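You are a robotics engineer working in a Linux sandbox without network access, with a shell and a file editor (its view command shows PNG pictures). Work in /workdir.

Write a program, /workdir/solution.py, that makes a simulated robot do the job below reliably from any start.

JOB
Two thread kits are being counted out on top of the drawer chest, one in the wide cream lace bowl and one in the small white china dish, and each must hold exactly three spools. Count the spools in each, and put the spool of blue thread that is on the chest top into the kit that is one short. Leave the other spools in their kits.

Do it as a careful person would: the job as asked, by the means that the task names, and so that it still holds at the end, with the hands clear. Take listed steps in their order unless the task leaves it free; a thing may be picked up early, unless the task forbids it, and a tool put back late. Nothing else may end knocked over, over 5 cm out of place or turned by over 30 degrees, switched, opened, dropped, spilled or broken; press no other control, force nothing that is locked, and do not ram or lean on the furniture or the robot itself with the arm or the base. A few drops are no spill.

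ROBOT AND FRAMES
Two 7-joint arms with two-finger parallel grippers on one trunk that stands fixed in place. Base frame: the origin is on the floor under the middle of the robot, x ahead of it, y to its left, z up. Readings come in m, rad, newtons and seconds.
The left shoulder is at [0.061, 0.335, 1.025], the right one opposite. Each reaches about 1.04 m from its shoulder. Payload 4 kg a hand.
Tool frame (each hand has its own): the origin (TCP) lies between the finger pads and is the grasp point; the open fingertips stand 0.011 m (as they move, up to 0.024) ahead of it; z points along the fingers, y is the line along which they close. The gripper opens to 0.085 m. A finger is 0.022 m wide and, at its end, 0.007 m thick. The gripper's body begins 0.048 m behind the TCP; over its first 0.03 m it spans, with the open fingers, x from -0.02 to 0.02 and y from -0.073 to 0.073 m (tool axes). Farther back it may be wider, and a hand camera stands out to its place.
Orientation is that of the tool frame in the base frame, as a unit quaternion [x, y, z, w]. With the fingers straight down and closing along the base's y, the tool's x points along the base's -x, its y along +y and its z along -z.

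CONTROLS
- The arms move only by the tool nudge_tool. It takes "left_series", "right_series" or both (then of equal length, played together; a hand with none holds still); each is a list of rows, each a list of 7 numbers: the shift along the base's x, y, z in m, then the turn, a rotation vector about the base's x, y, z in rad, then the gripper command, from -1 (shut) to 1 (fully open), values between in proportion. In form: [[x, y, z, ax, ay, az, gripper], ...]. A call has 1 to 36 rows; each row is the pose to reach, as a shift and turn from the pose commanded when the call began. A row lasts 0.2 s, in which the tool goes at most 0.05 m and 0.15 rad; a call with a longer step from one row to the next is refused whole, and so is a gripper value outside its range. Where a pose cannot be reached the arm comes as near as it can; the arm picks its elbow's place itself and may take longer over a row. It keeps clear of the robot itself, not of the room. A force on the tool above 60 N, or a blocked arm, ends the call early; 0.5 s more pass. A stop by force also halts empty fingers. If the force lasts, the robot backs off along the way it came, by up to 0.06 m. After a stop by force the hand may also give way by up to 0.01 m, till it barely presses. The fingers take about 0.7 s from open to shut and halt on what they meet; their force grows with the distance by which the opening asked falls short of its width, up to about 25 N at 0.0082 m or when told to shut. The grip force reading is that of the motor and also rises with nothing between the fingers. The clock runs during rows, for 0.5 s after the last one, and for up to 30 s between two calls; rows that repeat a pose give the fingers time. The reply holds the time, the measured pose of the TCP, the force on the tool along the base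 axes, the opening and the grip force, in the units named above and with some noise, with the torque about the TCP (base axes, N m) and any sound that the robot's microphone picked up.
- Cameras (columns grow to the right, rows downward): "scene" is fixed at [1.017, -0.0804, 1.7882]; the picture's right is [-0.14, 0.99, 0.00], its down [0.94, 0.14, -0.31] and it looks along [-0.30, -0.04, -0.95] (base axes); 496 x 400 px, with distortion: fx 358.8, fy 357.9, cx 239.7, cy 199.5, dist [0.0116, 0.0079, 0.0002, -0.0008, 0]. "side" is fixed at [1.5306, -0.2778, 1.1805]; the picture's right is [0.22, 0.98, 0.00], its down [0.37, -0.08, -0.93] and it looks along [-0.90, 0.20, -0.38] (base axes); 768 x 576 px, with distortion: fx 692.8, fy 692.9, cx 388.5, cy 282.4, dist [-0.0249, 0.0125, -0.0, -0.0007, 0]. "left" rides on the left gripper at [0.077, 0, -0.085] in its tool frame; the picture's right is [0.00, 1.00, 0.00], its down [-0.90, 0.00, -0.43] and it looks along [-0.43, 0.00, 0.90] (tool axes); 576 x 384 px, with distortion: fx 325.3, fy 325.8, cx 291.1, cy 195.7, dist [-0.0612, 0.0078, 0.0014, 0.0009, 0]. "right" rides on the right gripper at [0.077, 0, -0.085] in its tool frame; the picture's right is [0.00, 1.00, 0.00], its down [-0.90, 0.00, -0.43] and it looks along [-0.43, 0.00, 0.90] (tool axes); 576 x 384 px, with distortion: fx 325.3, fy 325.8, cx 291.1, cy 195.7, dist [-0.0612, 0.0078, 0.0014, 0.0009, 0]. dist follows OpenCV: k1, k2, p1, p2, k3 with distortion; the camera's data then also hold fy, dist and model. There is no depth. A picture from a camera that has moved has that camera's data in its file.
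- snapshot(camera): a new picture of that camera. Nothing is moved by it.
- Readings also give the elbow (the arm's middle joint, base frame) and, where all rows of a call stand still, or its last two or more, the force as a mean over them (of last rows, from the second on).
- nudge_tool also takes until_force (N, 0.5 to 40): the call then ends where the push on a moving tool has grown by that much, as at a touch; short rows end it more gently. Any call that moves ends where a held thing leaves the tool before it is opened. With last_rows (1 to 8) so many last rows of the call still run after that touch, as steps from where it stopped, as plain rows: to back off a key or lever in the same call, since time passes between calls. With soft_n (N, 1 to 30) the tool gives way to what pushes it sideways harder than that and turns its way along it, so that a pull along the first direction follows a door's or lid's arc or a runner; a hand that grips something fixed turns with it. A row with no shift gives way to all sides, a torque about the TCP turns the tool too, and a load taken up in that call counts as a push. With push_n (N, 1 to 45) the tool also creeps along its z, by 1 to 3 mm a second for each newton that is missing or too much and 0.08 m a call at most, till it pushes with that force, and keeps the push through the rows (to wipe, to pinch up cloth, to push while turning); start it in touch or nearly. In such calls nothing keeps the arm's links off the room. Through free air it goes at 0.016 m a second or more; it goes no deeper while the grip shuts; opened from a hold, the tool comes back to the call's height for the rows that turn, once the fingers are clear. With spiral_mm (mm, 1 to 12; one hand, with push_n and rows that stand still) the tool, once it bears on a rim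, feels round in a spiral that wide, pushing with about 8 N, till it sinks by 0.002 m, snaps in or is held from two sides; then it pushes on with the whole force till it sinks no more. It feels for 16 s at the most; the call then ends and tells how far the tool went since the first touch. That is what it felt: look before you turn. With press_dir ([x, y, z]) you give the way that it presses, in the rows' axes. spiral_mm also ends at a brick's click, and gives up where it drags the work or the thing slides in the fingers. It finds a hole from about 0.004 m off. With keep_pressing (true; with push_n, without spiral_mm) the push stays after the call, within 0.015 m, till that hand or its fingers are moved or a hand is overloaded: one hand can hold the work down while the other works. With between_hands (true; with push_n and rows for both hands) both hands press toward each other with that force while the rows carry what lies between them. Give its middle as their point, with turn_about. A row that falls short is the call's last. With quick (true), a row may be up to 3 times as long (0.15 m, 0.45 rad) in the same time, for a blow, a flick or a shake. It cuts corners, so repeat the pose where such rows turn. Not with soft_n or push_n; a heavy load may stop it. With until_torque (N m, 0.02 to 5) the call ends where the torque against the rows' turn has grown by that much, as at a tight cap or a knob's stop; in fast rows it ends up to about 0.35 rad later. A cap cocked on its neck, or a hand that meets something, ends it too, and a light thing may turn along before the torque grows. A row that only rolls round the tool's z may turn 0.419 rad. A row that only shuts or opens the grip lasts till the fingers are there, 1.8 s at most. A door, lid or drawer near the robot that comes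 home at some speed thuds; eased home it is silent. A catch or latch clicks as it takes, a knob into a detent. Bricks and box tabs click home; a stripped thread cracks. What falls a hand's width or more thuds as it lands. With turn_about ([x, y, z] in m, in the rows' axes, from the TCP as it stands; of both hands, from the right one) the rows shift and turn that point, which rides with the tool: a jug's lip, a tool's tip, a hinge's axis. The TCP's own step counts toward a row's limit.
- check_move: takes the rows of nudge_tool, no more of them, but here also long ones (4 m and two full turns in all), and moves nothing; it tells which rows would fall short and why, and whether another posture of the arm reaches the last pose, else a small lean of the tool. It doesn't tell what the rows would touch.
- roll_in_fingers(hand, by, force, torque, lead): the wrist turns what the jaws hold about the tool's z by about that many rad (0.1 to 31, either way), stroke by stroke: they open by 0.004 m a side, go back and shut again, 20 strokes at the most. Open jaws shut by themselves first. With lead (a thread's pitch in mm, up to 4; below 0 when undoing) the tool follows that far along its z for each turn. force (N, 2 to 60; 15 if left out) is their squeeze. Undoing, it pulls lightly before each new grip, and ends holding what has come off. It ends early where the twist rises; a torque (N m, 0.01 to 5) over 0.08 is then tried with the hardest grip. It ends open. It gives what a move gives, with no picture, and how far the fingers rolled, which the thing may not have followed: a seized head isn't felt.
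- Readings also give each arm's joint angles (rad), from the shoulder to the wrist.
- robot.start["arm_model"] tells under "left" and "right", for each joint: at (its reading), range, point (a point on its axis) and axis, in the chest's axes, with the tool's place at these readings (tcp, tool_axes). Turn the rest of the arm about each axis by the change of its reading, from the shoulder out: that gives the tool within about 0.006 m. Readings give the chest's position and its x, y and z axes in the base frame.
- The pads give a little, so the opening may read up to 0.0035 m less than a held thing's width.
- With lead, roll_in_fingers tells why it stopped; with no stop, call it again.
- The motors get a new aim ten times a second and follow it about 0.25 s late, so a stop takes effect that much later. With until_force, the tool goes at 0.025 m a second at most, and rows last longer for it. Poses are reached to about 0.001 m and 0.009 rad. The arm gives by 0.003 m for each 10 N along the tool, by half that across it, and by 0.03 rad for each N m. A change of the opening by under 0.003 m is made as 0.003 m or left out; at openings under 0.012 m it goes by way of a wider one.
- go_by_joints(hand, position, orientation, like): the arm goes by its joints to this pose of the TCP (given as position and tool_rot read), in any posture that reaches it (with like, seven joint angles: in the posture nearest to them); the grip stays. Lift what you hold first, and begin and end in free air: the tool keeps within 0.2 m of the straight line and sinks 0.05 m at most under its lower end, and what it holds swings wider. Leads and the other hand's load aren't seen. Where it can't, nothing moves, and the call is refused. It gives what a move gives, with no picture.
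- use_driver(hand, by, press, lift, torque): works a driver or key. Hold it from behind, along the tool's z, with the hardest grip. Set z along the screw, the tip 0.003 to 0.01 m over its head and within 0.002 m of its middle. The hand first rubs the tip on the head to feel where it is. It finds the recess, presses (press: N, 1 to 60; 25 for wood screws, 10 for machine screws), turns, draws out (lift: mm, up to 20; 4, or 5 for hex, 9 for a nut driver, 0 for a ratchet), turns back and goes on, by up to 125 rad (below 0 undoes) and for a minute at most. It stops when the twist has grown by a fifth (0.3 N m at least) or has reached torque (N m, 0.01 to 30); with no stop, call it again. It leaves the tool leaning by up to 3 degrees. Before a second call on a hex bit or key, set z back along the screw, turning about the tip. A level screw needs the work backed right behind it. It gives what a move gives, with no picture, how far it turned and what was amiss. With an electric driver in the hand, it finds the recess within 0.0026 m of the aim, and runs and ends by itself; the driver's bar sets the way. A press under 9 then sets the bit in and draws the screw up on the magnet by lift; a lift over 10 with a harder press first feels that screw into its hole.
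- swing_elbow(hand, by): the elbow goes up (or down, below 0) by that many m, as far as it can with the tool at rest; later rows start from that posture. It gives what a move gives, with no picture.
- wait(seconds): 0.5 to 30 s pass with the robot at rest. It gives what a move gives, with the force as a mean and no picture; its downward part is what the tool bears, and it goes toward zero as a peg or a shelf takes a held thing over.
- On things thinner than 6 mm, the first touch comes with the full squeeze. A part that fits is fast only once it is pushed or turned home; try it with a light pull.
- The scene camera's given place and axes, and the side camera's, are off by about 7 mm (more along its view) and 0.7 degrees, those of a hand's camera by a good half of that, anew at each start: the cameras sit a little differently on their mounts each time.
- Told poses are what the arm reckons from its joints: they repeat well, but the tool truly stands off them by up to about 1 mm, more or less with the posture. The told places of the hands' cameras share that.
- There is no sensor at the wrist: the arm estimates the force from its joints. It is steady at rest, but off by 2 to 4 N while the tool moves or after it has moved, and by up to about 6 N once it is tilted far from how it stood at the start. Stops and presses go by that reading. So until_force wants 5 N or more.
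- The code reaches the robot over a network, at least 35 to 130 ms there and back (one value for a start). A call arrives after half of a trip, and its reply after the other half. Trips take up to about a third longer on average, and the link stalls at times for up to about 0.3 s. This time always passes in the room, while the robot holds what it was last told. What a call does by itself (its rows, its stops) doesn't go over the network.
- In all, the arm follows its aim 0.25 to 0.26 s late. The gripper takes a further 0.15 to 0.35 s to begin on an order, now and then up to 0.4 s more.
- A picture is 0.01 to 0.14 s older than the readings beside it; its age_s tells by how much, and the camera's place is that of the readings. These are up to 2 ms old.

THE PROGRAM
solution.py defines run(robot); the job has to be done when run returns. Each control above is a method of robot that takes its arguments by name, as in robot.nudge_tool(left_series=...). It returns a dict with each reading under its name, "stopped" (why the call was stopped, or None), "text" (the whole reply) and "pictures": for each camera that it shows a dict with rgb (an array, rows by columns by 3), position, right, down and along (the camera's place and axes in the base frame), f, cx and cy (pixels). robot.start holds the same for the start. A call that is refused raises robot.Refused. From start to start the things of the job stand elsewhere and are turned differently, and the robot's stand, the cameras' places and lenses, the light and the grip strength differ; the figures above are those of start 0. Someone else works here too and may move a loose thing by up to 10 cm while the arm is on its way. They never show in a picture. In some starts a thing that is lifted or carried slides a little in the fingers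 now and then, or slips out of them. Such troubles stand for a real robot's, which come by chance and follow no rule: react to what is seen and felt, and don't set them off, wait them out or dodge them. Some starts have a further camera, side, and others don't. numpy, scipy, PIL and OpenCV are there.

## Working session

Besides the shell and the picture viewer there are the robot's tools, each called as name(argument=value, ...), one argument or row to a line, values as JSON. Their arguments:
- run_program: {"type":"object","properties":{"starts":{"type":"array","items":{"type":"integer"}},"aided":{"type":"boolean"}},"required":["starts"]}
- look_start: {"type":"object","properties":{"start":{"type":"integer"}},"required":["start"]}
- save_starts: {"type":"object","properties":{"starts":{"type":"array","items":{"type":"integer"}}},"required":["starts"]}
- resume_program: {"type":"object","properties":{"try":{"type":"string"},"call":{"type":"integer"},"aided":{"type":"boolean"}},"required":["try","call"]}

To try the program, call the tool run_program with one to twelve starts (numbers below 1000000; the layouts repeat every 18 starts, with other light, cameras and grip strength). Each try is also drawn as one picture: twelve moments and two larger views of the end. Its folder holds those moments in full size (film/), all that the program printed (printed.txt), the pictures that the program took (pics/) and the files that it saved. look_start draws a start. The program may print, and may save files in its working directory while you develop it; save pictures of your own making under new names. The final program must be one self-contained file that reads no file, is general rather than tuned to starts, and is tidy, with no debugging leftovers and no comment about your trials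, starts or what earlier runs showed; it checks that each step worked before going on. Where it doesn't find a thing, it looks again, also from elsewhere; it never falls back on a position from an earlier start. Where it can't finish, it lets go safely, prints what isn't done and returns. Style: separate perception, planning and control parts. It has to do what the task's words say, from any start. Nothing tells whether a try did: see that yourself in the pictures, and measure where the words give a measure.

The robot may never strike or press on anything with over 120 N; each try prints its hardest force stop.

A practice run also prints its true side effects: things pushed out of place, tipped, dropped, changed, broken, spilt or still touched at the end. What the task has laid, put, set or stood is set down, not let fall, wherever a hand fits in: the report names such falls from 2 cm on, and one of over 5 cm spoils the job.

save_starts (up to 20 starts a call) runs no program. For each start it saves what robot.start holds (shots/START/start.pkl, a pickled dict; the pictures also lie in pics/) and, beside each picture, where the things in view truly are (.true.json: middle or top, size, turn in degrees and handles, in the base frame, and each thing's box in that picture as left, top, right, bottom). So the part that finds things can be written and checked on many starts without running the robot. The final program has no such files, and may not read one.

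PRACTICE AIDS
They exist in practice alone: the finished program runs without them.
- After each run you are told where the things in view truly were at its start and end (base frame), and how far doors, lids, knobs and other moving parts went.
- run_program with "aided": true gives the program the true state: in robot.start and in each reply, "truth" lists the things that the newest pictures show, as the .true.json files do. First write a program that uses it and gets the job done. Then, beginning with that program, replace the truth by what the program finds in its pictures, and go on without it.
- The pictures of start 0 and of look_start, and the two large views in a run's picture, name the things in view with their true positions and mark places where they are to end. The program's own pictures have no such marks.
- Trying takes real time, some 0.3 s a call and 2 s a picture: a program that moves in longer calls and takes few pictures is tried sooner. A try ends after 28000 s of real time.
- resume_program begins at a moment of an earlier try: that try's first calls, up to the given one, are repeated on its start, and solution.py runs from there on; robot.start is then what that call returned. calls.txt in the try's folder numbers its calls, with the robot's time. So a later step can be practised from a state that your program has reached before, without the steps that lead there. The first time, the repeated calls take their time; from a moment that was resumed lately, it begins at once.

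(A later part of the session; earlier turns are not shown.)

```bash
        vessel = kit.vessel
        middle = self.top.level(kit.foot, vessel.floor_height + SPOOL_LENGTH / 2)
        spots = grid(middle, vessel.floor_radius, 0.003).reshape(-1, 3)
        spots = [spot for spot in spots if level_distance(spot, middle) <= vessel.floor_radius - SPOOL_RADIUS - 0.004]

        def gap(spot):
            return min([level_distance(spot, other.centre) - 2 * SPOOL_RADIUS for other in kit.spools], default=AMPLE)

        obstacles = self._obstacles()
        best, best_score = None, 0.0
        for spot in sorted(spots, key=gap, reverse=True)[:16]:
            for hold in holds:
                for heading in self._headings(spot, 60, 5):
                    pose = hold.hand_for(spot, heading, hold.standing_tilt)
                    if self.in_reach([pose, backed_off(pose), shifted(pose, 0.06 * UP)]):
                        room = min(gap(spot), self._way_clearance(pose, hold.width + 2 * RELEASE_GAP, obstacles)[0])
                        score = room + 0.005 - 0.05 * level_distance(spot, middle)
                        if score > best_score + 0.0002:
                            best, best_score = pose, score
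        return best

    def place_on_top(self, point, hold, start):
        """Hand poses that set a held spool on the bare chest top, the least turn first.

        A spool held by its ends is laid so that it points away from the shoulder.
        """
        if hold.by_its_ends:
            centre, tilt = self.top.level(point, SPOOL_RADIUS), np.radians(20)
            headings = bearing(self.shoulder, point) + np.radians([90, -90])
        else:
            centre, tilt = self.top.level(point, SPOOL_LENGTH / 2), hold.standing_tilt
            headings = self._headings(point, 120)
        obstacles = self._obstacles()
        poses = [hold.hand_for(centre, heading, tilt) for heading in sorted(headings, key=lambda h: abs(h - start[3]))]
        return [pose for pose in poses if self.in_reach([pose, backed_off(pose)])
                and min(self._way_clearance(pose, hold.width + 2 * RELEASE_GAP, obstacles)) > 0.002]

    def carry(self, start, goal, hold):
        """The lowest level way on which hand and spool clear everything from `start` to above `goal`."""
        obstacles = self._obstacles()
        spheres = np.vstack([hand_spheres(hold.width), hold.spheres()])
        first, last = hold.spool_centre(start), hold.spool_centre(goal)
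        shares = np.linspace(0, 1, 25)
        for height in self.top.height + np.arange(SPOOL_LENGTH / 2 + 0.04, 0.16, 0.002):
            way = []
            for share in shares:
                centre, angles = first + share * (last - first), start[3:] + share * (goal[3:] - start[3:])
                way.append(hold.hand_for([centre[0], centre[1], height], *angles))
            rooms, above_top = self._clearance(way, spheres, obstacles)
            if min(rooms.min(), above_top.min()) >= CARRY_CLEARANCE:
                return way
        return None


# ---------------------------------------------------------------------------------- control

MAX_ROWS = 36
FREE_SPEED, CARRY_SPEED, CLOSE_SPEED = 0.045, 0.028, 0.018      # metres a row, at the most
TURN_PER_METRE = 3.0                                            # radians that count as a metre
ELBOW_UP = [0.0, 0.4, 0.0, 1.8, 0.0, 0.4, 0.0]                  # joints mid-range, camera on top
TOUCH_FORCE = 5.0


class Arm:
    """One arm, moved through hand poses."""

    def __init__(self, robot, side):
        self.robot, self.side = robot, side
        self.reply = robot.start
        self.shoulder = self._shoulder(robot.start)
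        self.opening_asked = FULL_OPENING
        self.pose = self.measured_pose()
        self.mount_error = np.zeros(3)

    def _shoulder(self, start):
        in_chest = start["arm_model"][self.side]["point"][1]
        return np.array(start["chest position"]) + np.array(in_chest) @ np.array(start["chest axes"])

    def reading(self, name):
        return self.reply[f"{self.side}_{name}"]

    def measured_pose(self):
        x, y, z = Rotation.from_quat(self.reading("tool_rot")).as_matrix().T
        return hand_pose(self.reading("position"), np.arctan2(-y[0], y[1]), np.arctan2(x[2], -z[2]))

    def picture(self, camera=None):
        camera = camera or self.side
        return self.robot.snapshot(camera=camera)["pictures"][camera]

    def view(self):
        return View(self.picture(), self.mount_error)

    def _rows(self, poses):
        turns = Rotation.from_matrix(tool_axes(poses) @ tool_axes(self.pose).T).as_rotvec()
        grip = np.full(len(poses), 2 * self.opening_asked / FULL_OPENING - 1)
        return {f"{self.side}_series": np.c_[poses[:, :3] - self.pose[:3], turns, grip].tolist()}

    def _arrived(self, pose):
        """Take `pose` as the commanded one if the hand is there, else the measured one."""
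        measured = self.measured_pose()
        measured[3] = pose[3] + wrap(measured[3] - pose[3])
        error = np.abs(measured - pose)
        there = not self.reply["stopped"] and error[:3].max() < 0.004 and error[3:].max() < 0.03
        self.pose = pose.copy() if there else measured
        return there

    def _steps(self, waypoints, speed):
        """Poses one row apart along the waypoints, easing in and out."""
        way = np.vstack([self.pose, *waypoints])
        legs = np.diff(way, axis=0)
        lengths = np.maximum(np.linalg.norm(legs[:, :3], axis=1), np.linalg.norm(legs[:, 3:], axis=1) / TURN_PER_METRE)
        along = np.concatenate([[0], np.cumsum(lengths + 1e-9)])
        count = int(np.ceil(along[-1] / speed)) + 3
        pace = np.minimum(np.minimum(np.arange(1, count + 1), np.arange(count, 0, -1)), 4)
        marks = np.append(np.cumsum(pace) / pace.sum(), 1.0) * along[-1]
        return np.stack([np.interp(marks, along, column) for column in way.T], -1)

    def can_follow(self, waypoints):
        steps = self._steps(waypoints, 2 * FREE_SPEED)
        steps = steps[np.linspace(0, len(steps) - 1, min(len(steps), MAX_ROWS)).astype(int)]
        return "every row is in reach" in self.robot.check_move(**self._rows(steps))["text"]

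    def follow(self, waypoints, speed=FREE_SPEED, **stops):
        """Move through the waypoints. Returns whether the hand got to the last one unhindered."""
        steps = self._steps(waypoints, speed)
        while len(steps):
            turned = np.abs(steps[:MAX_ROWS, 3:] - self.pose[3:]).sum(-1)
            count = int(np.argmax(np.append(turned, np.inf) > 2.8))
            self.reply = self.robot.nudge_tool(**self._rows(steps[:count]), **stops)
            if not self._arrived(steps[count - 1]):
                return False
            steps = steps[count:]
        return True

    def go_by_joints(self, pose):
        """Go through free air to a pose, into the posture with the elbow up."""
        try:
            self.reply = self.robot.go_by_joints(hand=self.side, position=pose[:3].tolist(), like=ELBOW_UP,
                                                 orientation=Rotation.from_matrix(tool_axes(pose)).as_quat().tolist())
        except self.robot.Refused:
            return False
        return self._arrived(pose)

    def set_opening(self, opening):
        self.opening_asked = min(opening, FULL_OPENING)
        self.reply = self.robot.nudge_tool(**self._rows(self.pose[None]))

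    def holds(self, width):
        return abs(self.reading("opening") - width) < 0.005

    def lower_until_touch(self, expected_height):
        """Go straight down until something bears the load. Returns whether that was felt."""
        lowest = expected_height - 0.008
        last_stop = np.inf
        for _ in range(4):
            down = shifted(self.pose, (lowest - self.pose[2]) * UP)
            if self.follow([down], 0.002, until_force=TOUCH_FORCE):
                return False
            if self.pose[2] < expected_height + 0.003 or last_stop - self.pose[2] < 0.0025:
                return True
            last_stop = self.pose[2]
        return True


class Job:
    """The steps of the job, each checked before the next."""

    ATTEMPTS = 10

    def __init__(self, robot):
        self.robot = robot
        self.arms = [Arm(robot, side) for side in ("left", "right")]
        self.top = ChestTop()
        self.arm = self.planner = None
        self.hold = None            # how the spool sits in the hand, while it is held
        self.last_seen = None       # where the blue spool was last known to be
        self.free_place = None      # bare chest top on which it has stood

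    def run(self):
        self.get_ready()
        self.locate_kits()
        short = self.count_kits()
        for _ in range(self.ATTEMPTS):
            try:
                spool = self.find_blue_spool()
                if spool.upright and self.top.kits[short].contains(spool.centre):
                    break
                if spool.upright:
                    self.put_into(short, spool)
                elif not self.stand_up(spool, short):
                    break
            except Mishap as mishap:
                print(f"{mishap}; looking again.")
                self.let_go()
        else:
            raise GiveUp(f"the blue spool is not standing in the {short.name}")
        self.confirm(short, spool)

    # -- getting about

    def get_ready(self):
        """Take the arm that is nearer to the kits, and swing the other one out of its way."""
        self.top.note_kits(View(self.robot.start["pictures"]["scene"]), self.work_area(), 0.5)
        middle = np.mean([kit.foot for kit in self.top.kits.values()] or [self.work_area()], axis=0)
        self.arm, idle = sorted(self.arms, key=lambda arm: level_distance(arm.shoulder, middle))
        self.planner = Planner(self.arm.shoulder, self.top)
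        parked = hand_pose(idle.shoulder + [0.36, 0, 0.14], idle.pose[3] - bearing(idle.shoulder, idle.pose), 0.0)
        idle.follow([shifted(idle.pose, 0.05 * UP), parked])
        if not self.arm.go_by_joints(self.planner.standby()):
            raise GiveUp("the arm cannot take up its working posture")

    def work_area(self):
        return np.mean([arm.shoulder for arm in self.arms], axis=0) + [0.65, 0, 0]

    def travel(self, pose):
        """Go with the empty hand to a pose, over the spools' tops."""
        arm, safe = self.arm, self.top.height + SPOOL_LENGTH + 0.06
        raised = [shifted(end, max(0.0, safe - end[2]) * UP) for end in (arm.pose, pose)]
        if arm.follow([*raised, pose]):
            return
        if arm.reply["stopped"]:
            raise Mishap("The hand met something on its way")
        self.withdraw()
        if not (arm.go_by_joints(shifted(pose, max(0.0, safe + 0.1 - pose[2]) * UP)) and arm.follow([pose])):
            raise Mishap("The hand did not get where it should")

    def withdraw(self):
        arm, standby = self.arm, self.planner.standby()
        if not arm.follow([shifted(arm.pose, max(0.0, self.top.height + 0.16 - arm.pose[2]) * UP), standby]):
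            arm.go_by_joints(standby)

    def look_at(self, point, distance):
        """A view of a place by the hand camera, or None if it is out of reach."""
        pose = self.planner.look(point, distance)
        if pose is None:
            return None
        self.travel(pose)
        return self.arm.view()

    def wide_views(self, middle):
        """Ever more views of the chest top: by the fixed cameras, then by the hand from above."""
        self.withdraw()
        for camera in ("scene", "side"):
            if camera in self.robot.start["pictures"]:
                yield View(self.arm.picture(camera))
        for dx, dy in ((0, 0), (0, -0.2), (0.2, -0.2), (0.2, 0), (-0.15, 0), (-0.15, -0.2)):
            view = self.look_at(middle + [dx, -np.sign(self.arm.shoulder[1]) * dy, 0], WIDE_LOOK)
            if view:
                yield view

    # -- finding and counting

    def locate_kits(self):
        views = self.wide_views(self.work_area())
        while len(self.top.kits) < len(FINDERS):
            view = next(views, None)
            if view is None:
                raise GiveUp("the two kits were not found, so nothing was moved")
            self.top.note_kits(view, self.work_area(), 0.5)

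    def calibrate(self, pictures):
        start, side = self.robot.start, self.arm.side
        self.arm.mount_error = measure_mount_error([start["pictures"][side], *pictures], start[f"{side}_position"],
                                                   Rotation.from_quat(start[f"{side}_tool_rot"]))

    def inspect_kits(self, distance, offset=(0, 0, 0), calibrate=False):
        """Look closely at each kit. Returns the kits as seen."""
        pictures = {}
        for kit in self.top.kits.values():
            pose = self.planner.look(kit.foot + offset, distance)
            if pose is None:
                raise GiveUp(f"the {kit.vessel.name} is out of reach")
            self.travel(pose)
            pictures[kit.vessel] = self.arm.picture()
        if calibrate:
            self.calibrate(list(pictures.values()))
        seen = [self.top.read_kit(View(picture, self.arm.mount_error), self.top.kits[vessel])
                for vessel, picture in pictures.items()]
        return [kit for kit in seen if kit]

    def count_kits(self):
        """Count the spools in both kits. Returns the vessel of the kit that is one short."""
        for distance, offset in ((CLOSE_LOOK, 0.0), (CLOSE_LOOK + 0.05, 0.04), (WIDE_LOOK, -0.04)):
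            kits = self.inspect_kits(distance, [0, offset, 0], calibrate=True)
            self.top.kits.update({kit.vessel: kit for kit in kits})
            print("Counted " + ", ".join(f"{len(kit.spools)} in the {kit.vessel.name}" for kit in kits) + ".")
            short = choose_short_kit(kits) if len(kits) == len(FINDERS) else None
            if short:
                return short.vessel
        raise GiveUp("no single kit is one spool short, so nothing was moved")

    def blue_spool_near(self, point):
        """Look at a place from high above; a spool on its side is then measured from closer."""
        view = self.look_at(point, WIDE_LOOK)
        spool = view and self.top.blue_spool(view, point, 0.16)
        if spool and not spool.upright:
            view = self.look_at(spool.centre, CLOSE_LOOK)
            spool = view and self.top.blue_spool(view, spool.centre, 0.10)
        return spool

    def places_to_search(self):
        kits = np.mean([kit.foot for kit in self.top.kits.values()], axis=0)
        if self.last_seen is None:
            yield from self.top.loose_spool_hints(View(self.robot.start["pictures"]["scene"]), kits, 0.5)[:2]
        else:
            yield self.last_seen
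        middle = (kits + self.work_area()) / 2 if self.last_seen is None else self.last_seen
        for view in self.wide_views(middle):
            yield from self.top.loose_spool_hints(view, middle, 0.45)[:2]

    def find_blue_spool(self):
        for place in self.places_to_search():
            spool = self.blue_spool_near(place)
            if spool:
                self.last_seen = spool.centre
                return spool
        raise GiveUp("the blue spool is nowhere to be seen on the chest top")

    # -- handling the spool

    def take(self, spool, plan):
        """Grasp a spool; `plan` gives the grasp for it each time that it has been seen anew."""
        arm = self.arm
        grasp = plan(spool)
        for looks in range(5):
            if grasp is None:
                raise GiveUp("there is no safe way to grasp the blue spool")
            arm.opening_asked = min(grasp.opening, FULL_OPENING)
            if looks:
                arm.follow([backed_off(grasp.pose)], CARRY_SPEED)
            else:
                self.travel(backed_off(grasp.pose))
            seen = self.top.blue_spool(arm.view(), spool.centre, 0.12)
            if seen is None or seen.upright != spool.upright:
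                raise Mishap("The blue spool is not where it was")
            moved = level_distance(seen.centre, spool.centre)
            spool, self.last_seen = seen, seen.centre
            if moved < 0.01:
                break
            grasp = plan(spool)
        else:
            raise Mishap("The blue spool does not stay in one place")

        heading = grasp.pose[3]
        if not spool.upright:
            square = spool.lying_along + (np.pi / 2 if grasp.hold.by_its_ends else 0)
            heading += wrap(2 * (square - heading)) / 2
        pose = grasp.hold.hand_for(spool.centre, heading, grasp.pose[4])
        guard = {} if spool.upright else {"until_force": 2 * TOUCH_FORCE}
        if not arm.follow([backed_off(pose), pose], CLOSE_SPEED, **guard):
            if np.linalg.norm(arm.pose[:3] - pose[:3]) > 0.006:
                raise Mishap("The fingers did not get round the spool")
            arm.follow([backed_off(arm.pose, 0.003)])
        if spool.upright:
            self.centre_on(spool, grasp.hold)

        arm.set_opening(0.0)
        if not arm.holds(grasp.hold.width):
            raise Mishap("The fingers did not close on the spool")
        self.hold = grasp.hold
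        if spool.upright and not self.top.kit_at(spool.centre) and self.free_place is None:
            self.free_place = spool.centre

    def centre_on(self, spool, hold):
        """With the fingers round the spool, see that it is still there and centre them on it."""
        arm = self.arm
        seen = [other for other in self.top.upright_spools(arm.view(), spool.centre, 0.015)
                if level_distance(other.centre, spool.centre) < 0.012]
        if not seen:
            raise Mishap("The blue spool is not between the fingers")
        pose = hold.hand_for(seen[0].centre, *arm.pose[3:])
        if np.linalg.norm(pose[:3] - arm.pose[:3]) > 0.0015:
            arm.follow([pose], CLOSE_SPEED)

    def carry(self, waypoints, speed=CARRY_SPEED):
        arrived = self.arm.follow(waypoints, speed)
        self.last_seen = self.hold.spool_centre(self.arm.pose)
        if not self.arm.holds(self.hold.width) or "left the" in (self.arm.reply["stopped"] or ""):
            self.hold = None
            raise Mishap("The spool slipped out of the fingers")
        if not arrived:
            raise Mishap("The hand was held up while carrying the spool")

    def check_hold(self, view):
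        """Follow the upright spool's sliding and turning in the fingers by its upper end."""
        hold, pose = self.hold, self.arm.measured_pose()
        axes = tool_axes(pose)
        expected = hold.centre + SPOOL_LENGTH / 2 * hold.axis
        end, quality = measure_spool_end(view, pose[:3] + axes @ expected, 0.012)
        if quality < 0.35:
            raise Mishap("The spool no longer sits upright in the fingers")
        slide = axes.T @ (end - pose[:3]) - expected
        self.hold = Hold(hold.centre + slide * [1, 0, 1], hold.axis)

    def set_down(self, pose):
        """Lower the held spool until it rests, let it go and draw the hand back."""
        arm = self.arm
        self.carry([shifted(pose, 0.008 * UP)], CLOSE_SPEED)
        if not arm.lower_until_touch(pose[2]):
            print("No touch was felt where the spool should rest.")
        self.last_seen = self.hold.spool_centre(arm.pose)
        self.release()

    def release(self):
        arm = self.arm
        arm.set_opening(arm.reading("opening") + 2 * RELEASE_GAP)
        self.hold = None
        arm.follow([backed_off(arm.pose)], CLOSE_SPEED)

    def put_into(self, vessel, spool):
        """Take the upright spool and stand it in a kit, watching both on the way."""
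        goal = self.planner.place_in(self.top.kits[vessel], [upright_hold(tilt) for tilt in UPRIGHT_TILTS])
        if goal is None:
            raise GiveUp(f"there is no place in the {vessel.name} that the hand can get to")
        self.take(spool, lambda seen: self.planner.upright_grasp(seen, goal[4], goal[3]))

        standoffs = [np.inf, vessel.radius + 0.015, 0.05]
        for _ in range(8):
            way = self.planner.carry(self.arm.pose, goal, self.hold)
            if way is None:
                raise Mishap("There is no clear way to the kit")
            if not standoffs:
                self.carry(way)
                self.check_hold(self.arm.view())
                centre = self.top.level(self.hold.spool_centre(goal), vessel.floor_height + SPOOL_LENGTH / 2)
                self.set_down(self.hold.hand_for(centre, *goal[3:]))
                return
            standoff = standoffs.pop(0)
            self.carry([way[0]] + [pose for pose in way if level_distance(pose, goal) >= standoff])
            view = self.arm.view()
            self.check_hold(view)
            if np.isfinite(standoff):
                if not self.kit_stayed(view, vessel):
                    standoffs.insert(0, standoff)
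                goal = self.planner.place_in(self.top.kits[vessel], [self.hold])
                if goal is None:
                    raise Mishap(f"The {vessel.name} cannot be reached with this grasp")
        raise Mishap(f"The {vessel.name} does not stay in one place")

    def kit_stayed(self, view, vessel):
        """Bring a kit up to date from a view on the way to it. Returns whether it is where it was."""
        known = self.top.kits[vessel]
        seen = self.top.read_kit(view, known)
        if seen is None:
            raise Mishap(f"The {vessel.name} is not where it was")
        shift = seen.foot - known.foot
        held = self.hold.spool_centre(self.arm.pose)
        seen.spools = [spool for spool in seen.spools if level_distance(spool.centre, held) > 2 * SPOOL_RADIUS - 0.005]
        if len(seen.spools) != len(known.spools):
            seen.spools = [Spool(spool.centre + shift * [1, 1, 0]) for spool in known.spools]
        self.top.kits[vessel] = seen
        return level_distance(seen.foot, known.foot) < 0.015

    def stand_up(self, spool, vessel):
        """Take the lying spool to bare chest top and stand it there, or lay it better for that.

        Returns False if it is better left lying in its kit.
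        """
        if self.top.kits[vessel].contains(spool.centre):
            return False
        self.take(spool, self.planner.lying_grasp)
        self.put_on_top(spool.centre if self.free_place is None else self.free_place)
        return True

    def put_on_top(self, point):
        for goal in self.planner.place_on_top(point, self.hold, self.arm.pose):
            way = self.planner.carry(self.arm.pose, goal, self.hold)
            if way and self.arm.can_follow(way + [goal]):
                self.carry(way)
                self.set_down(goal)
                return
        raise Mishap("There is no way to set the spool down on the chest top")

    def let_go(self):
        """Set down what is held and take the hand up and away."""
        arm = self.arm
        if self.hold is not None and self.free_place is not None and arm.holds(self.hold.width):
            try:
                self.put_on_top(self.free_place)
            except Mishap as mishap:
                print(f"{mishap}.")
        if self.hold is not None and arm.holds(self.hold.width):
            arm.lower_until_touch(self.top.height + SPOOL_RADIUS)
            self.last_seen = self.hold.spool_centre(arm.pose)
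            self.release()
        self.hold = None
        if arm.opening_asked == 0.0 and arm.reading("opening") > 0.005:
            self.release()
        arm.follow([backed_off(arm.pose, 0.06)], CLOSE_SPEED)

    def confirm(self, vessel, spool):
        """Count both kits once more."""
        wanted = {other: FULL_KIT - (other is vessel and not spool.upright) for other in self.top.kits}
        for distance, offset in ((CLOSE_LOOK, 0.0), (CLOSE_LOOK + 0.05, 0.04)):
            counts = {kit.vessel: len(kit.spools) for kit in self.inspect_kits(distance, [0, offset, 0])}
            if counts == wanted:
                print(f"Done: the blue spool {'stands' if spool.upright else 'lies'} in the {vessel.name}, "
                      f"and each kit holds {FULL_KIT} spools.")
                return
        raise GiveUp(f"the blue spool is in the {vessel.name}, but the upright spools count "
                     + ", ".join(f"{count} in the {other.name}" for other, count in counts.items()))


def run(robot):
    job = Job(robot)
    try:
        job.run()
    except (GiveUp, Mishap, robot.Refused) as trouble:
        print(f"Not done: {trouble}.")
        if job.arm is not None:
            job.let_go()
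    if job.arm is not None:
        job.withdraw()
E
cat > dev/harness.py <<'E'


# ---- development only
import pickle as _pickle, time as _time
_run = run
class _Spy:
    def __init__(s, robot):
        s._r = robot; s.start = robot.start; s.Refused = robot.Refused; s.log = []; s.last = robot.start
    def __getattr__(s, name):
        f = getattr(s._r, name)
        def call(**kw):
            if name == 'nudge_tool' and INJECT: kw = INJECT(s, kw)
            r = f(**kw)
            if 'right_position' in r: s.last = r
            import traceback
            where = '>'.join(x.name for x in traceback.extract_stack()[:-1] if x.name not in ('run','<module>','call'))[-90:]
            s.log.append(dict(name=name, kw=kw, where=where, r={k: v for k, v in r.items() if k != 'arm_model'}, tcp=s.last['right_position'], rot=s.last['right_tool_rot']))
            return r
        return call
INJECT = None
def run(robot):
    spy = _Spy(robot)
    try: _run(spy)
    finally: _pickle.dump(spy.log, open('log.pkl', 'wb'))
E
cat > dev/build.sh <<'E'
cd /workdir; cat dev/part1.py dev/part2.py > dev/sol.py; cp dev/sol.py solution.py; for f in "$@"; do cat dev/$f.py >> solution.py; done; python3 -m py_compile solution.py
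E
sh dev/build.sh harness; python3 dev/t6.py | cut -c1-80 | awk '{print $1,$2,$3,$4,$5}' | tr '\n' ';'
cat > dev/t7.py <<'E'
import sys,time; sys.path.insert(0,'dev')
from common import *; from sol import *
np.set_printoptions(precision=3,suppress=True,linewidth=200)
for s in [0,4,8,9,10,16]:
    b,T=true_tops(s); top=ChestTop(); C=T-[0,0,0.027]
    top.kits={BOWL:Kit(BOWL,b,[Spool(c) for c in C[1:3]]),DISH:Kit(DISH,b+[-0.1245,-0.166,0],[Spool(c) for c in C[3:]])}
    P=Planner(np.array([0.056,-0.334,1.025]),top); t0=time.time()
    goal=P.place_in(top.kits[BOWL],[upright_hold(t) for t in UPRIGHT_TILTS]); t1=time.time()
    g=P.upright_grasp(Spool(C[0]),goal[4],goal[3]); t2=time.time()
    w=P.carry(g.pose,goal,g.hold); t3=time.time()
    print(s,'spot',g.hold.spool_centre(goal)-b,np.degrees(goal[3:]),P._way_clearance(goal,0.042,P._obstacles()),P._wrist_distance(goal),'grasp',np.degrees(g.pose[3:]),g.opening,'lift',round(w[0][2]-g.pose[2],4),P._wrist_distance(w).max(),f'{t1-t0:.1f} {t2-t1:.1f} {t3-t2:.1f}')
    print('    looks',[np.r_[p[:3],np.degrees(p[3:])] for p in (P.look(b,CLOSE_LOOK),P.look(top.kits[DISH].foot,CLOSE_LOOK),P.look(C[0],WIDE_LOOK))])
E
python3 dev/t7.py
```

```text
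0 [2, 3] [[1, -1],;1 [2, 3] [[0, 0],;2 [2, 3] [[0, 0]];3 [2, 3] [[1, 0]];4 [2, 3] [[-1, 0]];5 [2, 3] [[-1, 1]];6 [2, 3] [[1, 1]];7 [2, 3] [[1, -1]];8 [2, 3] [[0, 1],;9 [2, 3] [[0, 0]];10 [2, 3] [[-1, 0],;11 [2, 3] [[0, 0],;12 [2, 3] [[1, 0],;13 [2, 3] [[1, 1],;14 [2, 3] [[-2, 1]];15 [2, 3] [[-1, 0],;16 [2, 3] [[1, 0]];17 [2, 3] [[1, -1]];18 [2, 3] [[0, 1]];19 [2, 3] [[0, 1],;20 [2, 3] [[0, 0]];21 [2, 3] [[0, 1],;22 [2, 3] [[-1, 0],;23 [2, 3] [[1, 0]];24 [2, 3] [[-1, 1],;25 [2, 3] [[0, -1],;26 [2, 3] [[0, 0],;27 [2, 3] [[-1, -1]];28 [2, 3] [[0, -1]];29 [2, 3] [[-1, 0],;30 [2, 3] [[1, 0]];31 [2, 3] [[-1, -1],;32 [2, 3] [[0, -1],;33 [2, 3] [[-1, -1]];34 [2, 3] [[0, -1]];35 [2, 3] [[0, 0]];36 [2, 3] [[1, 1],;37 [2, 3] [[1, -1],;1.0 [ 2.3 0.7 -0.5];0 spot [-0.015 -0.021  0.029] [37.433 50.   ] [0.014, 0.02107449576395226] [0.678] grasp [41.33 50.  ] 0.06 lift 0.046 0.6783842930336825 1.0 0.0 0.0
    looks [array([ 0.83 , -0.076,  0.917, 18.396, 45.   ]), array([ 0.702, -0.226,  0.917,  9.493, 45.   ]), array([ 0.476, -0.17 ,  1.071, 21.33 , 45.   ])]
4 spot [-0.015 -0.021  0.029] [38.502 50.   ] [0.014, 0.02107449576395226] [0.671] grasp [45.507 50.   ] 0.06 lift 0.046 0.6707711824696466 1.1 0.0 0.0
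    looks [array([ 0.826, -0.202,  0.917,  9.695, 45.   ]), array([ 0.7  , -0.348,  0.917, -1.216, 45.   ]), array([ 0.411, -0.268,  1.071, 25.507, 45.   ])]
8 spot [-0.015 -0.021  0.029] [39.649 50.   ] [0.014, 0.02107449576395226] [0.714] grasp [44.397 50.   ] 0.06 lift 0.046 0.7136486154100752 0.7 0.0 0.0
    looks [array([ 0.865, -0.107,  0.917, 15.647, 45.   ]), array([ 0.737, -0.256,  0.917,  6.503, 45.   ]), array([ 0.44 , -0.16 ,  1.071, 24.397, 45.   ])]
9 spot [-0.015 -0.021  0.029] [40.4 50. ] [0.014, 0.02107449576395226] [0.712] grasp [38.712 50.   ] 0.06 lift 0.046 0.7115126198145554 0.9 0.0 0.0
    looks [array([ 0.863, -0.17 ,  0.917, 11.503, 45.   ]), array([ 0.736, -0.317,  0.917,  1.451, 45.   ]), array([ 0.442, -0.203,  1.071, 18.712, 45.   ])]
10 spot [-0.015 -0.021  0.029] [38.502 50.   ] [0.014, 0.02107449576395226] [0.671] grasp [42.055 50.   ] 0.06 lift 0.046 0.6707711824696466 1.1 0.0 0.0
    looks [array([ 0.826, -0.202,  0.917,  9.695, 45.   ]), array([ 0.7  , -0.348,  0.917, -1.216, 45.   ]), array([ 0.468, -0.246,  1.071, 12.055, 45.   ])]
16 spot [-0.015 -0.021  0.029] [39.155 50.   ] [0.014, 0.02107449576395226] [0.604] grasp [68.253 50.   ] 0.06 lift 0.046 0.603750353636953 1.4 0.0 0.0
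    looks [array([ 0.759, -0.142,  0.917, 15.297, 45.   ]), array([ 0.631, -0.288,  0.917,  4.601, 45.   ]), array([ 0.363, -0.24 ,  1.071, 48.253, 45.   ])]
```

```bash
cd /workdir && cat dev/part1.py
```

```text
"""Count two thread kits and put the loose spool of blue thread into the one that is short.

Lengths are in metres and angles in radians, in the base frame unless said otherwise.
A hand pose is the vector [x, y, z, heading, tilt]: the fingers close horizontally, across
the heading, and lean from straight down toward the heading by the tilt. The hand camera
is on the heading's side, so a positive tilt has it on top and a negative one underneath.
"""
from dataclasses import dataclass, field

import cv2
import numpy as np
from scipy import ndimage, optimize
from scipy.spatial import cKDTree
from scipy.spatial.transform import Rotation

UP = np.array([0.0, 0.0, 1.0])
FULL_KIT = 3

# ------------------------------------------------------------------ the things and the hand

NOMINAL_TOP = 0.76          # height at which the search begins; the chest top is then measured
SPOOL_RADIUS = 0.015
SPOOL_FACE_RADIUS = 0.0147  # the flat part of a spool's white end
SPOOL_LENGTH = 0.054
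THREAD_LENGTH = 0.045
BOWL_PANELS = 8

FULL_OPENING = 0.085
FINGER_HALF_WIDTH = 0.011
FINGER_THICKNESS = 0.007
OPEN_FINGERTIP = 0.011
FINGER_LINK = 0.057
WRIST_TO_TCP = 0.31
CAMERA_IN_TOOL = np.array([0.077, 0.0, -0.085])
CAMERA_PITCH = np.arctan2(0.43, 0.90)


@dataclass(frozen=True)
class Vessel:
    """A round vessel with a flat floor and a sloping wall."""
    name: str
    radius: float
    height: float
    floor_radius: float
    floor_height: float

    def height_at(self, radius):
        return np.interp(radius, [self.floor_radius, self.radius], [self.floor_height, self.height])


BOWL = Vessel("lace bowl", 0.108, 0.037, 0.046, 0.002)
DISH = Vessel("china dish", 0.059, 0.038, 0.040, 0.008)


@dataclass
class Spool:
    centre: np.ndarray
    lying_along: float = None   # heading of its axis if it lies on its side
    blue: bool = False

    @property
    def upright(self):
        return self.lying_along is None


@dataclass
class Kit:
    vessel: Vessel
    foot: np.ndarray            # middle of the vessel's underside
    spools: list = field(default_factory=list)

    def contains(self, point):
        return level_distance(point, self.foot) < self.vessel.radius - SPOOL_RADIUS / 2


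def level_distance(a, b):
    return float(np.hypot(a[0] - b[0], a[1] - b[1]))


def bearing(origin, target):
    return float(np.arctan2(target[1] - origin[1], target[0] - origin[0]))


def direction(heading):
    heading = np.asarray(heading, float)
    return np.stack([np.cos(heading), np.sin(heading), 0 * heading], -1)


def wrap(angle):
    return (angle + np.pi) % (2 * np.pi) - np.pi


def grid(middle, half, step):
    """A level square of points, [i, j, xyz]."""
    ticks = np.arange(-round(half / step), round(half / step) + 1) * step
    x, y = np.meshgrid(ticks, ticks, indexing="ij")
    return np.stack([x, y, 0 * x], -1) + middle


def rings(middle, radii, count, heights=0.0):
    """Level circles of points about a vertical axis, [circle, point, xyz]."""
    radii, heights = np.broadcast_arrays(np.atleast_1d(radii), np.atleast_1d(heights))
    spokes = direction(np.arange(count) * 2 * np.pi / count)
    return middle + radii[:, None, None] * spokes + heights[:, None, None] * UP


# ------------------------------------------------------------------------------- perception

def white_balanced(rgb):
    """The picture with the colour cast of its palest parts taken out."""
    rgb = np.asarray(rgb, np.float32)
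    pixels = rgb[::3, ::3].reshape(-1, 3)
    pale = pixels.min(-1)
    white = np.median(pixels[pale >= np.percentile(pale, 80)], axis=0) + 1
    return rgb * (white.mean() / white).astype(np.float32)


class View:
    """A picture together with the camera that took it."""

    def __init__(self, picture, mount_error=(0.0, 0.0, 0.0)):
        self.rgb = white_balanced(picture["rgb"])
        self.axes = np.array([picture["right"], picture["down"], picture["along"]], float)
        self.position = np.array(picture["position"], float) + np.asarray(mount_error) @ self.axes
        self.focal = np.array([picture["f"], picture.get("fy", picture["f"])], float)
        self.principal = np.array([picture["cx"], picture["cy"]], float)
        self.distortion = np.array(picture.get("dist", np.zeros(5)), float)

    def project(self, points):
        local = (points - self.position) @ self.axes.T
        x, y = (np.clip(local[..., k] / np.maximum(local[..., 2], 1e-3), -1.5, 1.5) for k in (0, 1))
        k1, k2, p1, p2, k3 = self.distortion
        r2 = x * x + y * y
        gain = 1 + r2 * (k1 + r2 * (k2 + r2 * k3))
        bent = np.stack([x * gain + 2 * p1 * x * y + p2 * (r2 + 2 * x * x),
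                         y * gain + 2 * p2 * x * y + p1 * (r2 + 2 * y * y)], -1)
        return bent * self.focal + self.principal

    def sample(self, points, image=None):
        """The image's values at a 2-D array of points, and which of the points are in view."""
        image = self.rgb if image is None else image
        pixels = self.project(points).astype(np.float32)
        in_view = np.all((pixels >= 0) & (pixels <= np.array(image.shape[1::-1]) - 1), -1)
        return cv2.remap(image, pixels, None, cv2.INTER_LINEAR, borderMode=cv2.BORDER_REPLICATE), in_view

    def distance(self, point):
        return float(np.linalg.norm(point - self.position))

    def pixel_size(self, point):
        return self.distance(point) / self.focal[0]

    def at_height(self, point, height):
        """Where the line of sight through a point has this height."""
        sight = point - self.position
        return self.position + sight * (height - self.position[2]) / sight[2]


def ring_filter(image, step, radius, width, order=0):
    """Mean over a ring about each pixel, or that ring's angular harmonic of some order."""
    size = int(np.ceil((radius + width) / step)) + 1
    x, y = np.mgrid[-size:size + 1, -size:size + 1] * step
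    weight = np.clip((width / 2 - np.abs(np.hypot(x, y) - radius)) / step + 0.5, 0, 1)
    kernel = weight / weight.sum() * np.exp(1j * order * np.arctan2(y, x))
    image = np.ascontiguousarray(image, np.float32)
    real = cv2.filter2D(image, -1, kernel.real.astype(np.float32))
    return real + 1j * cv2.filter2D(image, -1, kernel.imag.astype(np.float32)) if order else real


def roundness(rgb, step, radii, blur):
    """How fully the edges run round a circle (0 to 1), as [radius, i, j] of its centre."""
    along_x, along_y = np.gradient(np.log(cv2.GaussianBlur(rgb, (0, 0), blur) + 15), axis=(0, 1))
    slope = (along_x + 1j * along_y) * blur
    edges = (slope ** 2).mean(-1) / ((np.abs(slope) ** 2).mean(-1) + 0.03 ** 2)
    return np.stack([ring_filter(edges.real, step, radius, step, 2).real
                     + ring_filter(edges.imag, step, radius, step, 2).imag for radius in radii])


def peaks(points, score, spacing, least):
    """The points at which a score peaks, best first."""
    found = (score == ndimage.maximum_filter(score, spacing)) & (score > least)
    return list(points[found][np.argsort(-score[found])])


def spot_spool_ends(view, middle, half, least):
    """Even white discs with a dark bore, near the level of `middle`."""
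    step = 0.0015
    points = grid(middle, half, step)
    rgb, in_view = view.sample(points)
    pale = rgb.min(-1)
    face = ring_filter(pale, step, 0.0095, 0.005)
    unevenness = np.sqrt(np.maximum(ring_filter(pale ** 2, step, 0.0095, 0.005) - face ** 2, 0))
    bore = ring_filter(rgb.mean(-1), step, 0.0015, 0.003)
    whole = ring_filter(in_view, step, 0.0095, 0.005) > 0.99
    return peaks(points, whole * (face - bore) / (unevenness + 0.05 * face + 1), 11, least)


def measure_spool_end(view, guess, slack=0.003):
    """Fit the rim of a level spool end; its size gives its distance. Returns (centre, quality)."""
    step = 0.0004
    pixel = max(view.pixel_size(guess), step)
    radii = SPOOL_FACE_RADIUS * np.arange(0.80, 1.21, 0.02)
    points = grid(guess, radii[-1] + slack + 0.003, step)
    score = roundness(view.sample(points)[0], step, radii, max(1.0, 0.7 * pixel / step))
    score *= np.linalg.norm(points - guess, axis=-1) <= slack
    k, i, j = np.unravel_index(np.argmax(score), score.shape)

    count = 72
    tried = radii[k] + np.linspace(-2.5, 2.5, 26) * pixel
    colours, _ = view.sample(rings(points[i, j], tried, count))
    change = np.linalg.norm(ndimage.gaussian_filter1d(colours, 1.5, axis=0, order=1, mode="nearest"), axis=-1)
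    strongest = change.max(0) + 1e-6
    weight = np.maximum(change - 0.6 * strongest, 0) + 1e-9
    rim = tried @ weight / weight.sum(0)
    trust = np.minimum(strongest / np.median(strongest), 1)
    spokes = rings(np.zeros(3), 1.0, count)[0, :, :2]
    dx, dy, radius = optimize.least_squares(lambda p: trust * (spokes @ p[:2] + p[2] - rim),
                                            [0, 0, radii[k]], loss="cauchy", f_scale=0.3 * pixel).x
    sight = points[i, j] + [dx, dy, 0] - view.position
    return view.position + sight * SPOOL_FACE_RADIUS / radius, float(score[k, i, j])


def blueness(view):
    """Per pixel, from 0 (not blue) to 1 (blue thread)."""
    rgb = cv2.GaussianBlur(view.rgb, (0, 0), 0.8)
    return np.clip((rgb[..., 2] / (rgb[..., :2].max(-1) + 4) - 1.15) / 0.2, 0, 1)


def has_blue_thread(view, centre):
    """Whether the side of an upright spool that faces the camera is blue."""
    sides = direction(bearing(centre, view.position) + np.linspace(-0.6, 0.6, 7)) * SPOOL_RADIUS
    heights = np.linspace(-0.35, 0.25, 7)[:, None, None] * THREAD_LENGTH * UP
    values, in_view = view.sample(centre + sides + heights, blueness(view))
    return bool((values * in_view).mean() > 0.35)


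def spot_blue_patches(view, middle, half):
    """Middles of the blue patches that are about as large as a spool's side."""
    step = 0.002
    points = grid(middle, half, step)
    values, in_view = view.sample(points, blueness(view))
    labels, count = ndimage.label((values > 0.5) & in_view)
    side = THREAD_LENGTH * 2 * SPOOL_RADIUS
    patches = [points[labels == k] for k in range(1, count + 1)]
    return [patch.mean(0) for patch in patches if 0.2 < len(patch) * step ** 2 / side < 2.0]


def measure_lying_spool(view, guess):
    """Fit a spool on its side to a blue patch. Returns (spool, quality)."""
    blue = blueness(view)
    sight = (view.position - guess) / view.distance(guess)

    def match(centres, heading):
        axis = direction(heading)
        across = np.cross(axis, sight)
        across /= np.linalg.norm(across)
        facing = np.cross(across, axis)

        def mean_blue(lengthwise, crosswise):
            bulge = np.sqrt(np.maximum(1 - crosswise ** 2, 0))
            section = SPOOL_RADIUS * (crosswise[:, None] * across + bulge[:, None] * facing)
            offsets = (lengthwise[:, None, None] * THREAD_LENGTH / 2 * axis + section).reshape(-1, 3)
            return view.sample(centres[:, None] + offsets, blue)[0].mean(-1)

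        span = np.linspace(-0.9, 0.9, 7)
        beside = mean_blue(span, np.array([-1.3, -1.1, 1.1, 1.3]))
        beyond = mean_blue(np.array([-1.2, -1.08, 1.08, 1.2]), span)
        return mean_blue(span, span) - beside - beyond

    best = (-np.inf, guess, 0.0)
    for half, step, turns in ((0.012, 0.002, np.arange(0, 180, 10)), (0.003, 0.0005, np.arange(-10, 11, 2))):
        centres = grid(best[1], half, step).reshape(-1, 3)
        headings = best[2] + np.radians(turns)
        scores = np.array([match(centres, heading) for heading in headings])
        k, i = np.unravel_index(np.argmax(scores), scores.shape)
        best = (float(scores[k, i]), centres[i], float(headings[k]))
    return Spool(best[1], best[2], blue=True), best[0]


def fine_pattern(view, place):
    """Brightness and colour detail of the size of the bowl's embroidery, with even contrast."""
    size = 1 / view.pixel_size(place)
    log = np.log(view.rgb + 15)
    planes = np.dstack([log.mean(-1), 3 * (log[..., 0] - log[..., 1]), 3 * (log[..., 1] - log[..., 2])])
    fine = cv2.GaussianBlur(planes, (0, 0), 0.002 * size) - cv2.GaussianBlur(planes, (0, 0), 0.008 * size)
    contrast = np.sqrt(cv2.GaussianBlur((fine ** 2).sum(-1), (0, 0), 0.012 * size))
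    return fine / (contrast[..., None] + 0.03)


def panel_likeness(view, pattern, foot):
    """How alike the panels of a lace bowl standing at `foot` would look (0 to 1)."""
    radii = np.arange(BOWL.floor_radius + 0.004, BOWL.radius - 0.004, 0.004)
    values, in_view = view.sample(rings(foot, radii, BOWL_PANELS * 14, BOWL.height_at(radii)), pattern)
    if in_view.mean() < 0.5:
        return 0.0
    weight = in_view[..., None]
    ring_mean = (weight * values).sum(1, keepdims=True) / (weight.sum(1, keepdims=True) + 1e-6)
    panels = (weight * (values - ring_mean)).reshape(len(radii), BOWL_PANELS, -1)
    own = (panels ** 2).sum()
    return float(((panels.sum(1) ** 2).sum() - own) / ((BOWL_PANELS - 1) * own + 1e-9))


def find_bowl(view, middle, half):
    """The foot of the lace bowl, known by its ring of like panels, or None."""
    step = 0.003
    pattern = fine_pattern(view, middle)
    feet = grid(middle, half + BOWL.radius, step)
    values, in_view = view.sample(feet + BOWL.height / 2 * UP, pattern)
    power = sum(np.abs(ring_filter(values[..., plane] * in_view, step, radius, 0.006, order)) ** 2
                for plane in range(3) for order in (BOWL_PANELS, 2 * BOWL_PANELS)
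                for radius in np.arange(BOWL.floor_radius + 0.008, BOWL.radius - 0.008, 0.008))
    power *= np.abs(feet - middle).max(-1) <= half

    def likeness(foot):
        return panel_likeness(view, pattern, foot)

    def best_near(guess, reach, spacing):
        return max(grid(guess, reach, spacing).reshape(-1, 3), key=likeness)

    rough = max((best_near(guess, 0.012, 0.004) for guess in [middle] + peaks(feet, power, 21, 0)[:5]), key=likeness)
    foot = best_near(rough, 0.004, 0.001)
    return foot if likeness(foot) > 0.17 else None


def find_dish(view, middle, half):
    """The foot of the china dish, known by its round rim, or None."""
    step = 0.0015
    radii = DISH.radius * np.arange(0.92, 1.09, 0.02)
    feet = grid(middle, half + radii[-1], step)
    rgb, in_view = view.sample(feet + DISH.height * UP)
    score = roundness(rgb, step, radii, max(1.0, 0.5 * view.pixel_size(middle) / step)).max(0)
    found = peaks(feet, score * in_view * (np.abs(feet - middle).max(-1) <= half), 31, 0.52)
    return found[0] if found else None


FINDERS = {BOWL: find_bowl, DISH: find_dish}


def measure_mount_error(pictures, tcp, tool):
    """How far a hand camera sits from its told place, in its own axes.

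    All pictures show the open fingers, which stay dark while what lies behind them
    changes. `tcp` and `tool` give the hand's pose in the first picture.
    """
    view = View(pictures[0])
    brightest = np.max([np.max(picture["rgb"], -1) for picture in pictures], 0).astype(np.float32)
    w, y, tip = FINGER_HALF_WIDTH, FULL_OPENING / 2 + 0.0008, OPEN_FINGERTIP
    edges = [([-w, y, tip - 0.029], [-w, y, tip - 0.004], [-1, 0, 0]),
             ([0.003 - w, y, tip], [w - 0.003, y, tip], [0, 0, 1]),
             ([w, y + 0.001, tip], [w, y + FINGER_THICKNESS - 0.001, tip], [0, 0, 1])]
    outline = np.concatenate([np.linspace(first, last, 8) for first, last, _ in edges])
    outline = tcp + tool.apply(np.concatenate([outline, outline * [1, -1, 1]]))
    outward = tool.apply(np.tile(np.repeat([normal for _, _, normal in edges], 8, axis=0), (2, 1)))
    error = np.zeros(3)
    for step, gap in ((0.0012, 0.002), (0.0002, 0.001)):
        errors = error + np.mgrid[-10:11, -10:11, -10:11].reshape(3, -1).T * step
        points = outline - (errors @ view.axes)[:, None]
        outside, inside = (view.sample(points + side * gap * outward, brightest)[0] for side in (1, -1))
        contrast = ((outside - inside) / (np.maximum(outside, inside) + 5)).mean(-1)
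        error = errors[np.argmax(contrast)]
    return error if contrast.max() > 0.2 else np.zeros(3)


class ChestTop:
    """What has been seen of the chest top: its height, the kits and the spools."""

    def __init__(self):
        self.kits = {}
        self.height = NOMINAL_TOP
        self._heights = []

    def level(self, point, above=0.0):
        return np.array([point[0], point[1], self.height + above])

    def kit_at(self, point):
        return next((kit for kit in self.kits.values() if kit.contains(point)), None)

    def seat(self, point):
        """How far above the chest top something rests at this point."""
        kit = self.kit_at(point)
        return float(kit.vessel.height_at(level_distance(point, kit.foot))) if kit else 0.0

    def _note_height(self, height, distance):
        self._heights.append((height, distance ** -2))
        heights, weights = np.array(sorted(self._heights)).T
        self.height = float(np.interp(weights.sum() / 2, np.cumsum(weights) - weights / 2, heights))

    def note_kits(self, view, middle, half):
        """Note the kits not yet known that a wide view shows."""
        for vessel, finder in FINDERS.items():
            foot = None if vessel in self.kits else finder(view, self.level(middle), half)
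            if foot is not None:
                ends = spot_spool_ends(view, foot + SPOOL_LENGTH * UP, vessel.radius + SPOOL_RADIUS, 3.5)
                kit = Kit(vessel, foot)
                kit.spools = [Spool(end - SPOOL_LENGTH / 2 * UP) for end in ends if kit.contains(end)]
                if kit.spools:
                    self.kits[vessel] = kit

    def read_kit(self, view, kit):
        """The kit as a close view shows it now, or None."""
        foot = FINDERS[kit.vessel](view, self.level(kit.foot), 0.12)
        if foot is None:
            return None
        seen = Kit(kit.vessel, foot)
        seen.spools = [spool for spool in self.upright_spools(view, foot, kit.vessel.radius, seen)
                       if seen.contains(spool.centre)]
        return seen

    def upright_spools(self, view, middle, half, kit=None):
        """The upright spools that a close view shows round `middle`."""
        spools = []
        for spot in spot_spool_ends(view, self.level(middle, SPOOL_LENGTH + 0.003), half + SPOOL_RADIUS, 5.0):
            seat = kit.vessel.floor_height if kit and kit.contains(spot) else self.seat(spot)
            end, quality = measure_spool_end(view, spot)
            if quality > 0.3:
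                self._note_height(end[2] - SPOOL_LENGTH - seat, view.distance(end))
            else:
                end = spot
            centre = view.at_height(end, self.height + seat + SPOOL_LENGTH) - SPOOL_LENGTH / 2 * UP
            spools.append(Spool(centre, blue=has_blue_thread(view, centre)))
        return spools

    def blue_spool(self, view, middle, half):
        """The blue spool nearest to `middle` that a close view shows, upright or lying, or None."""
        found = [spool for spool in self.upright_spools(view, middle, half) if spool.blue]
        if not found:
            for patch in spot_blue_patches(view, self.level(middle, SPOOL_RADIUS), half + SPOOL_LENGTH):
                guess = view.at_height(patch, self.height + self.seat(patch) + SPOOL_RADIUS)
                spool, quality = measure_lying_spool(view, guess)
                if quality > 0.55:
                    found.append(spool)
        return min(found, key=lambda spool: level_distance(spool.centre, middle), default=None)

    def loose_spool_hints(self, view, middle, half):
        """Places in a wide view that may hold the blue spool: loose spool ends, then blue patches."""
        def near_first(points):
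            return sorted((p for p in points if level_distance(p, middle) < half),
                          key=lambda p: level_distance(p, middle))

        ends = spot_spool_ends(view, self.level(middle, SPOOL_LENGTH), half, 3.5)
        patches = spot_blue_patches(view, self.level(middle, SPOOL_RADIUS), half)
        return near_first(end for end in ends if not self.kit_at(end)) + near_first(patches)
```

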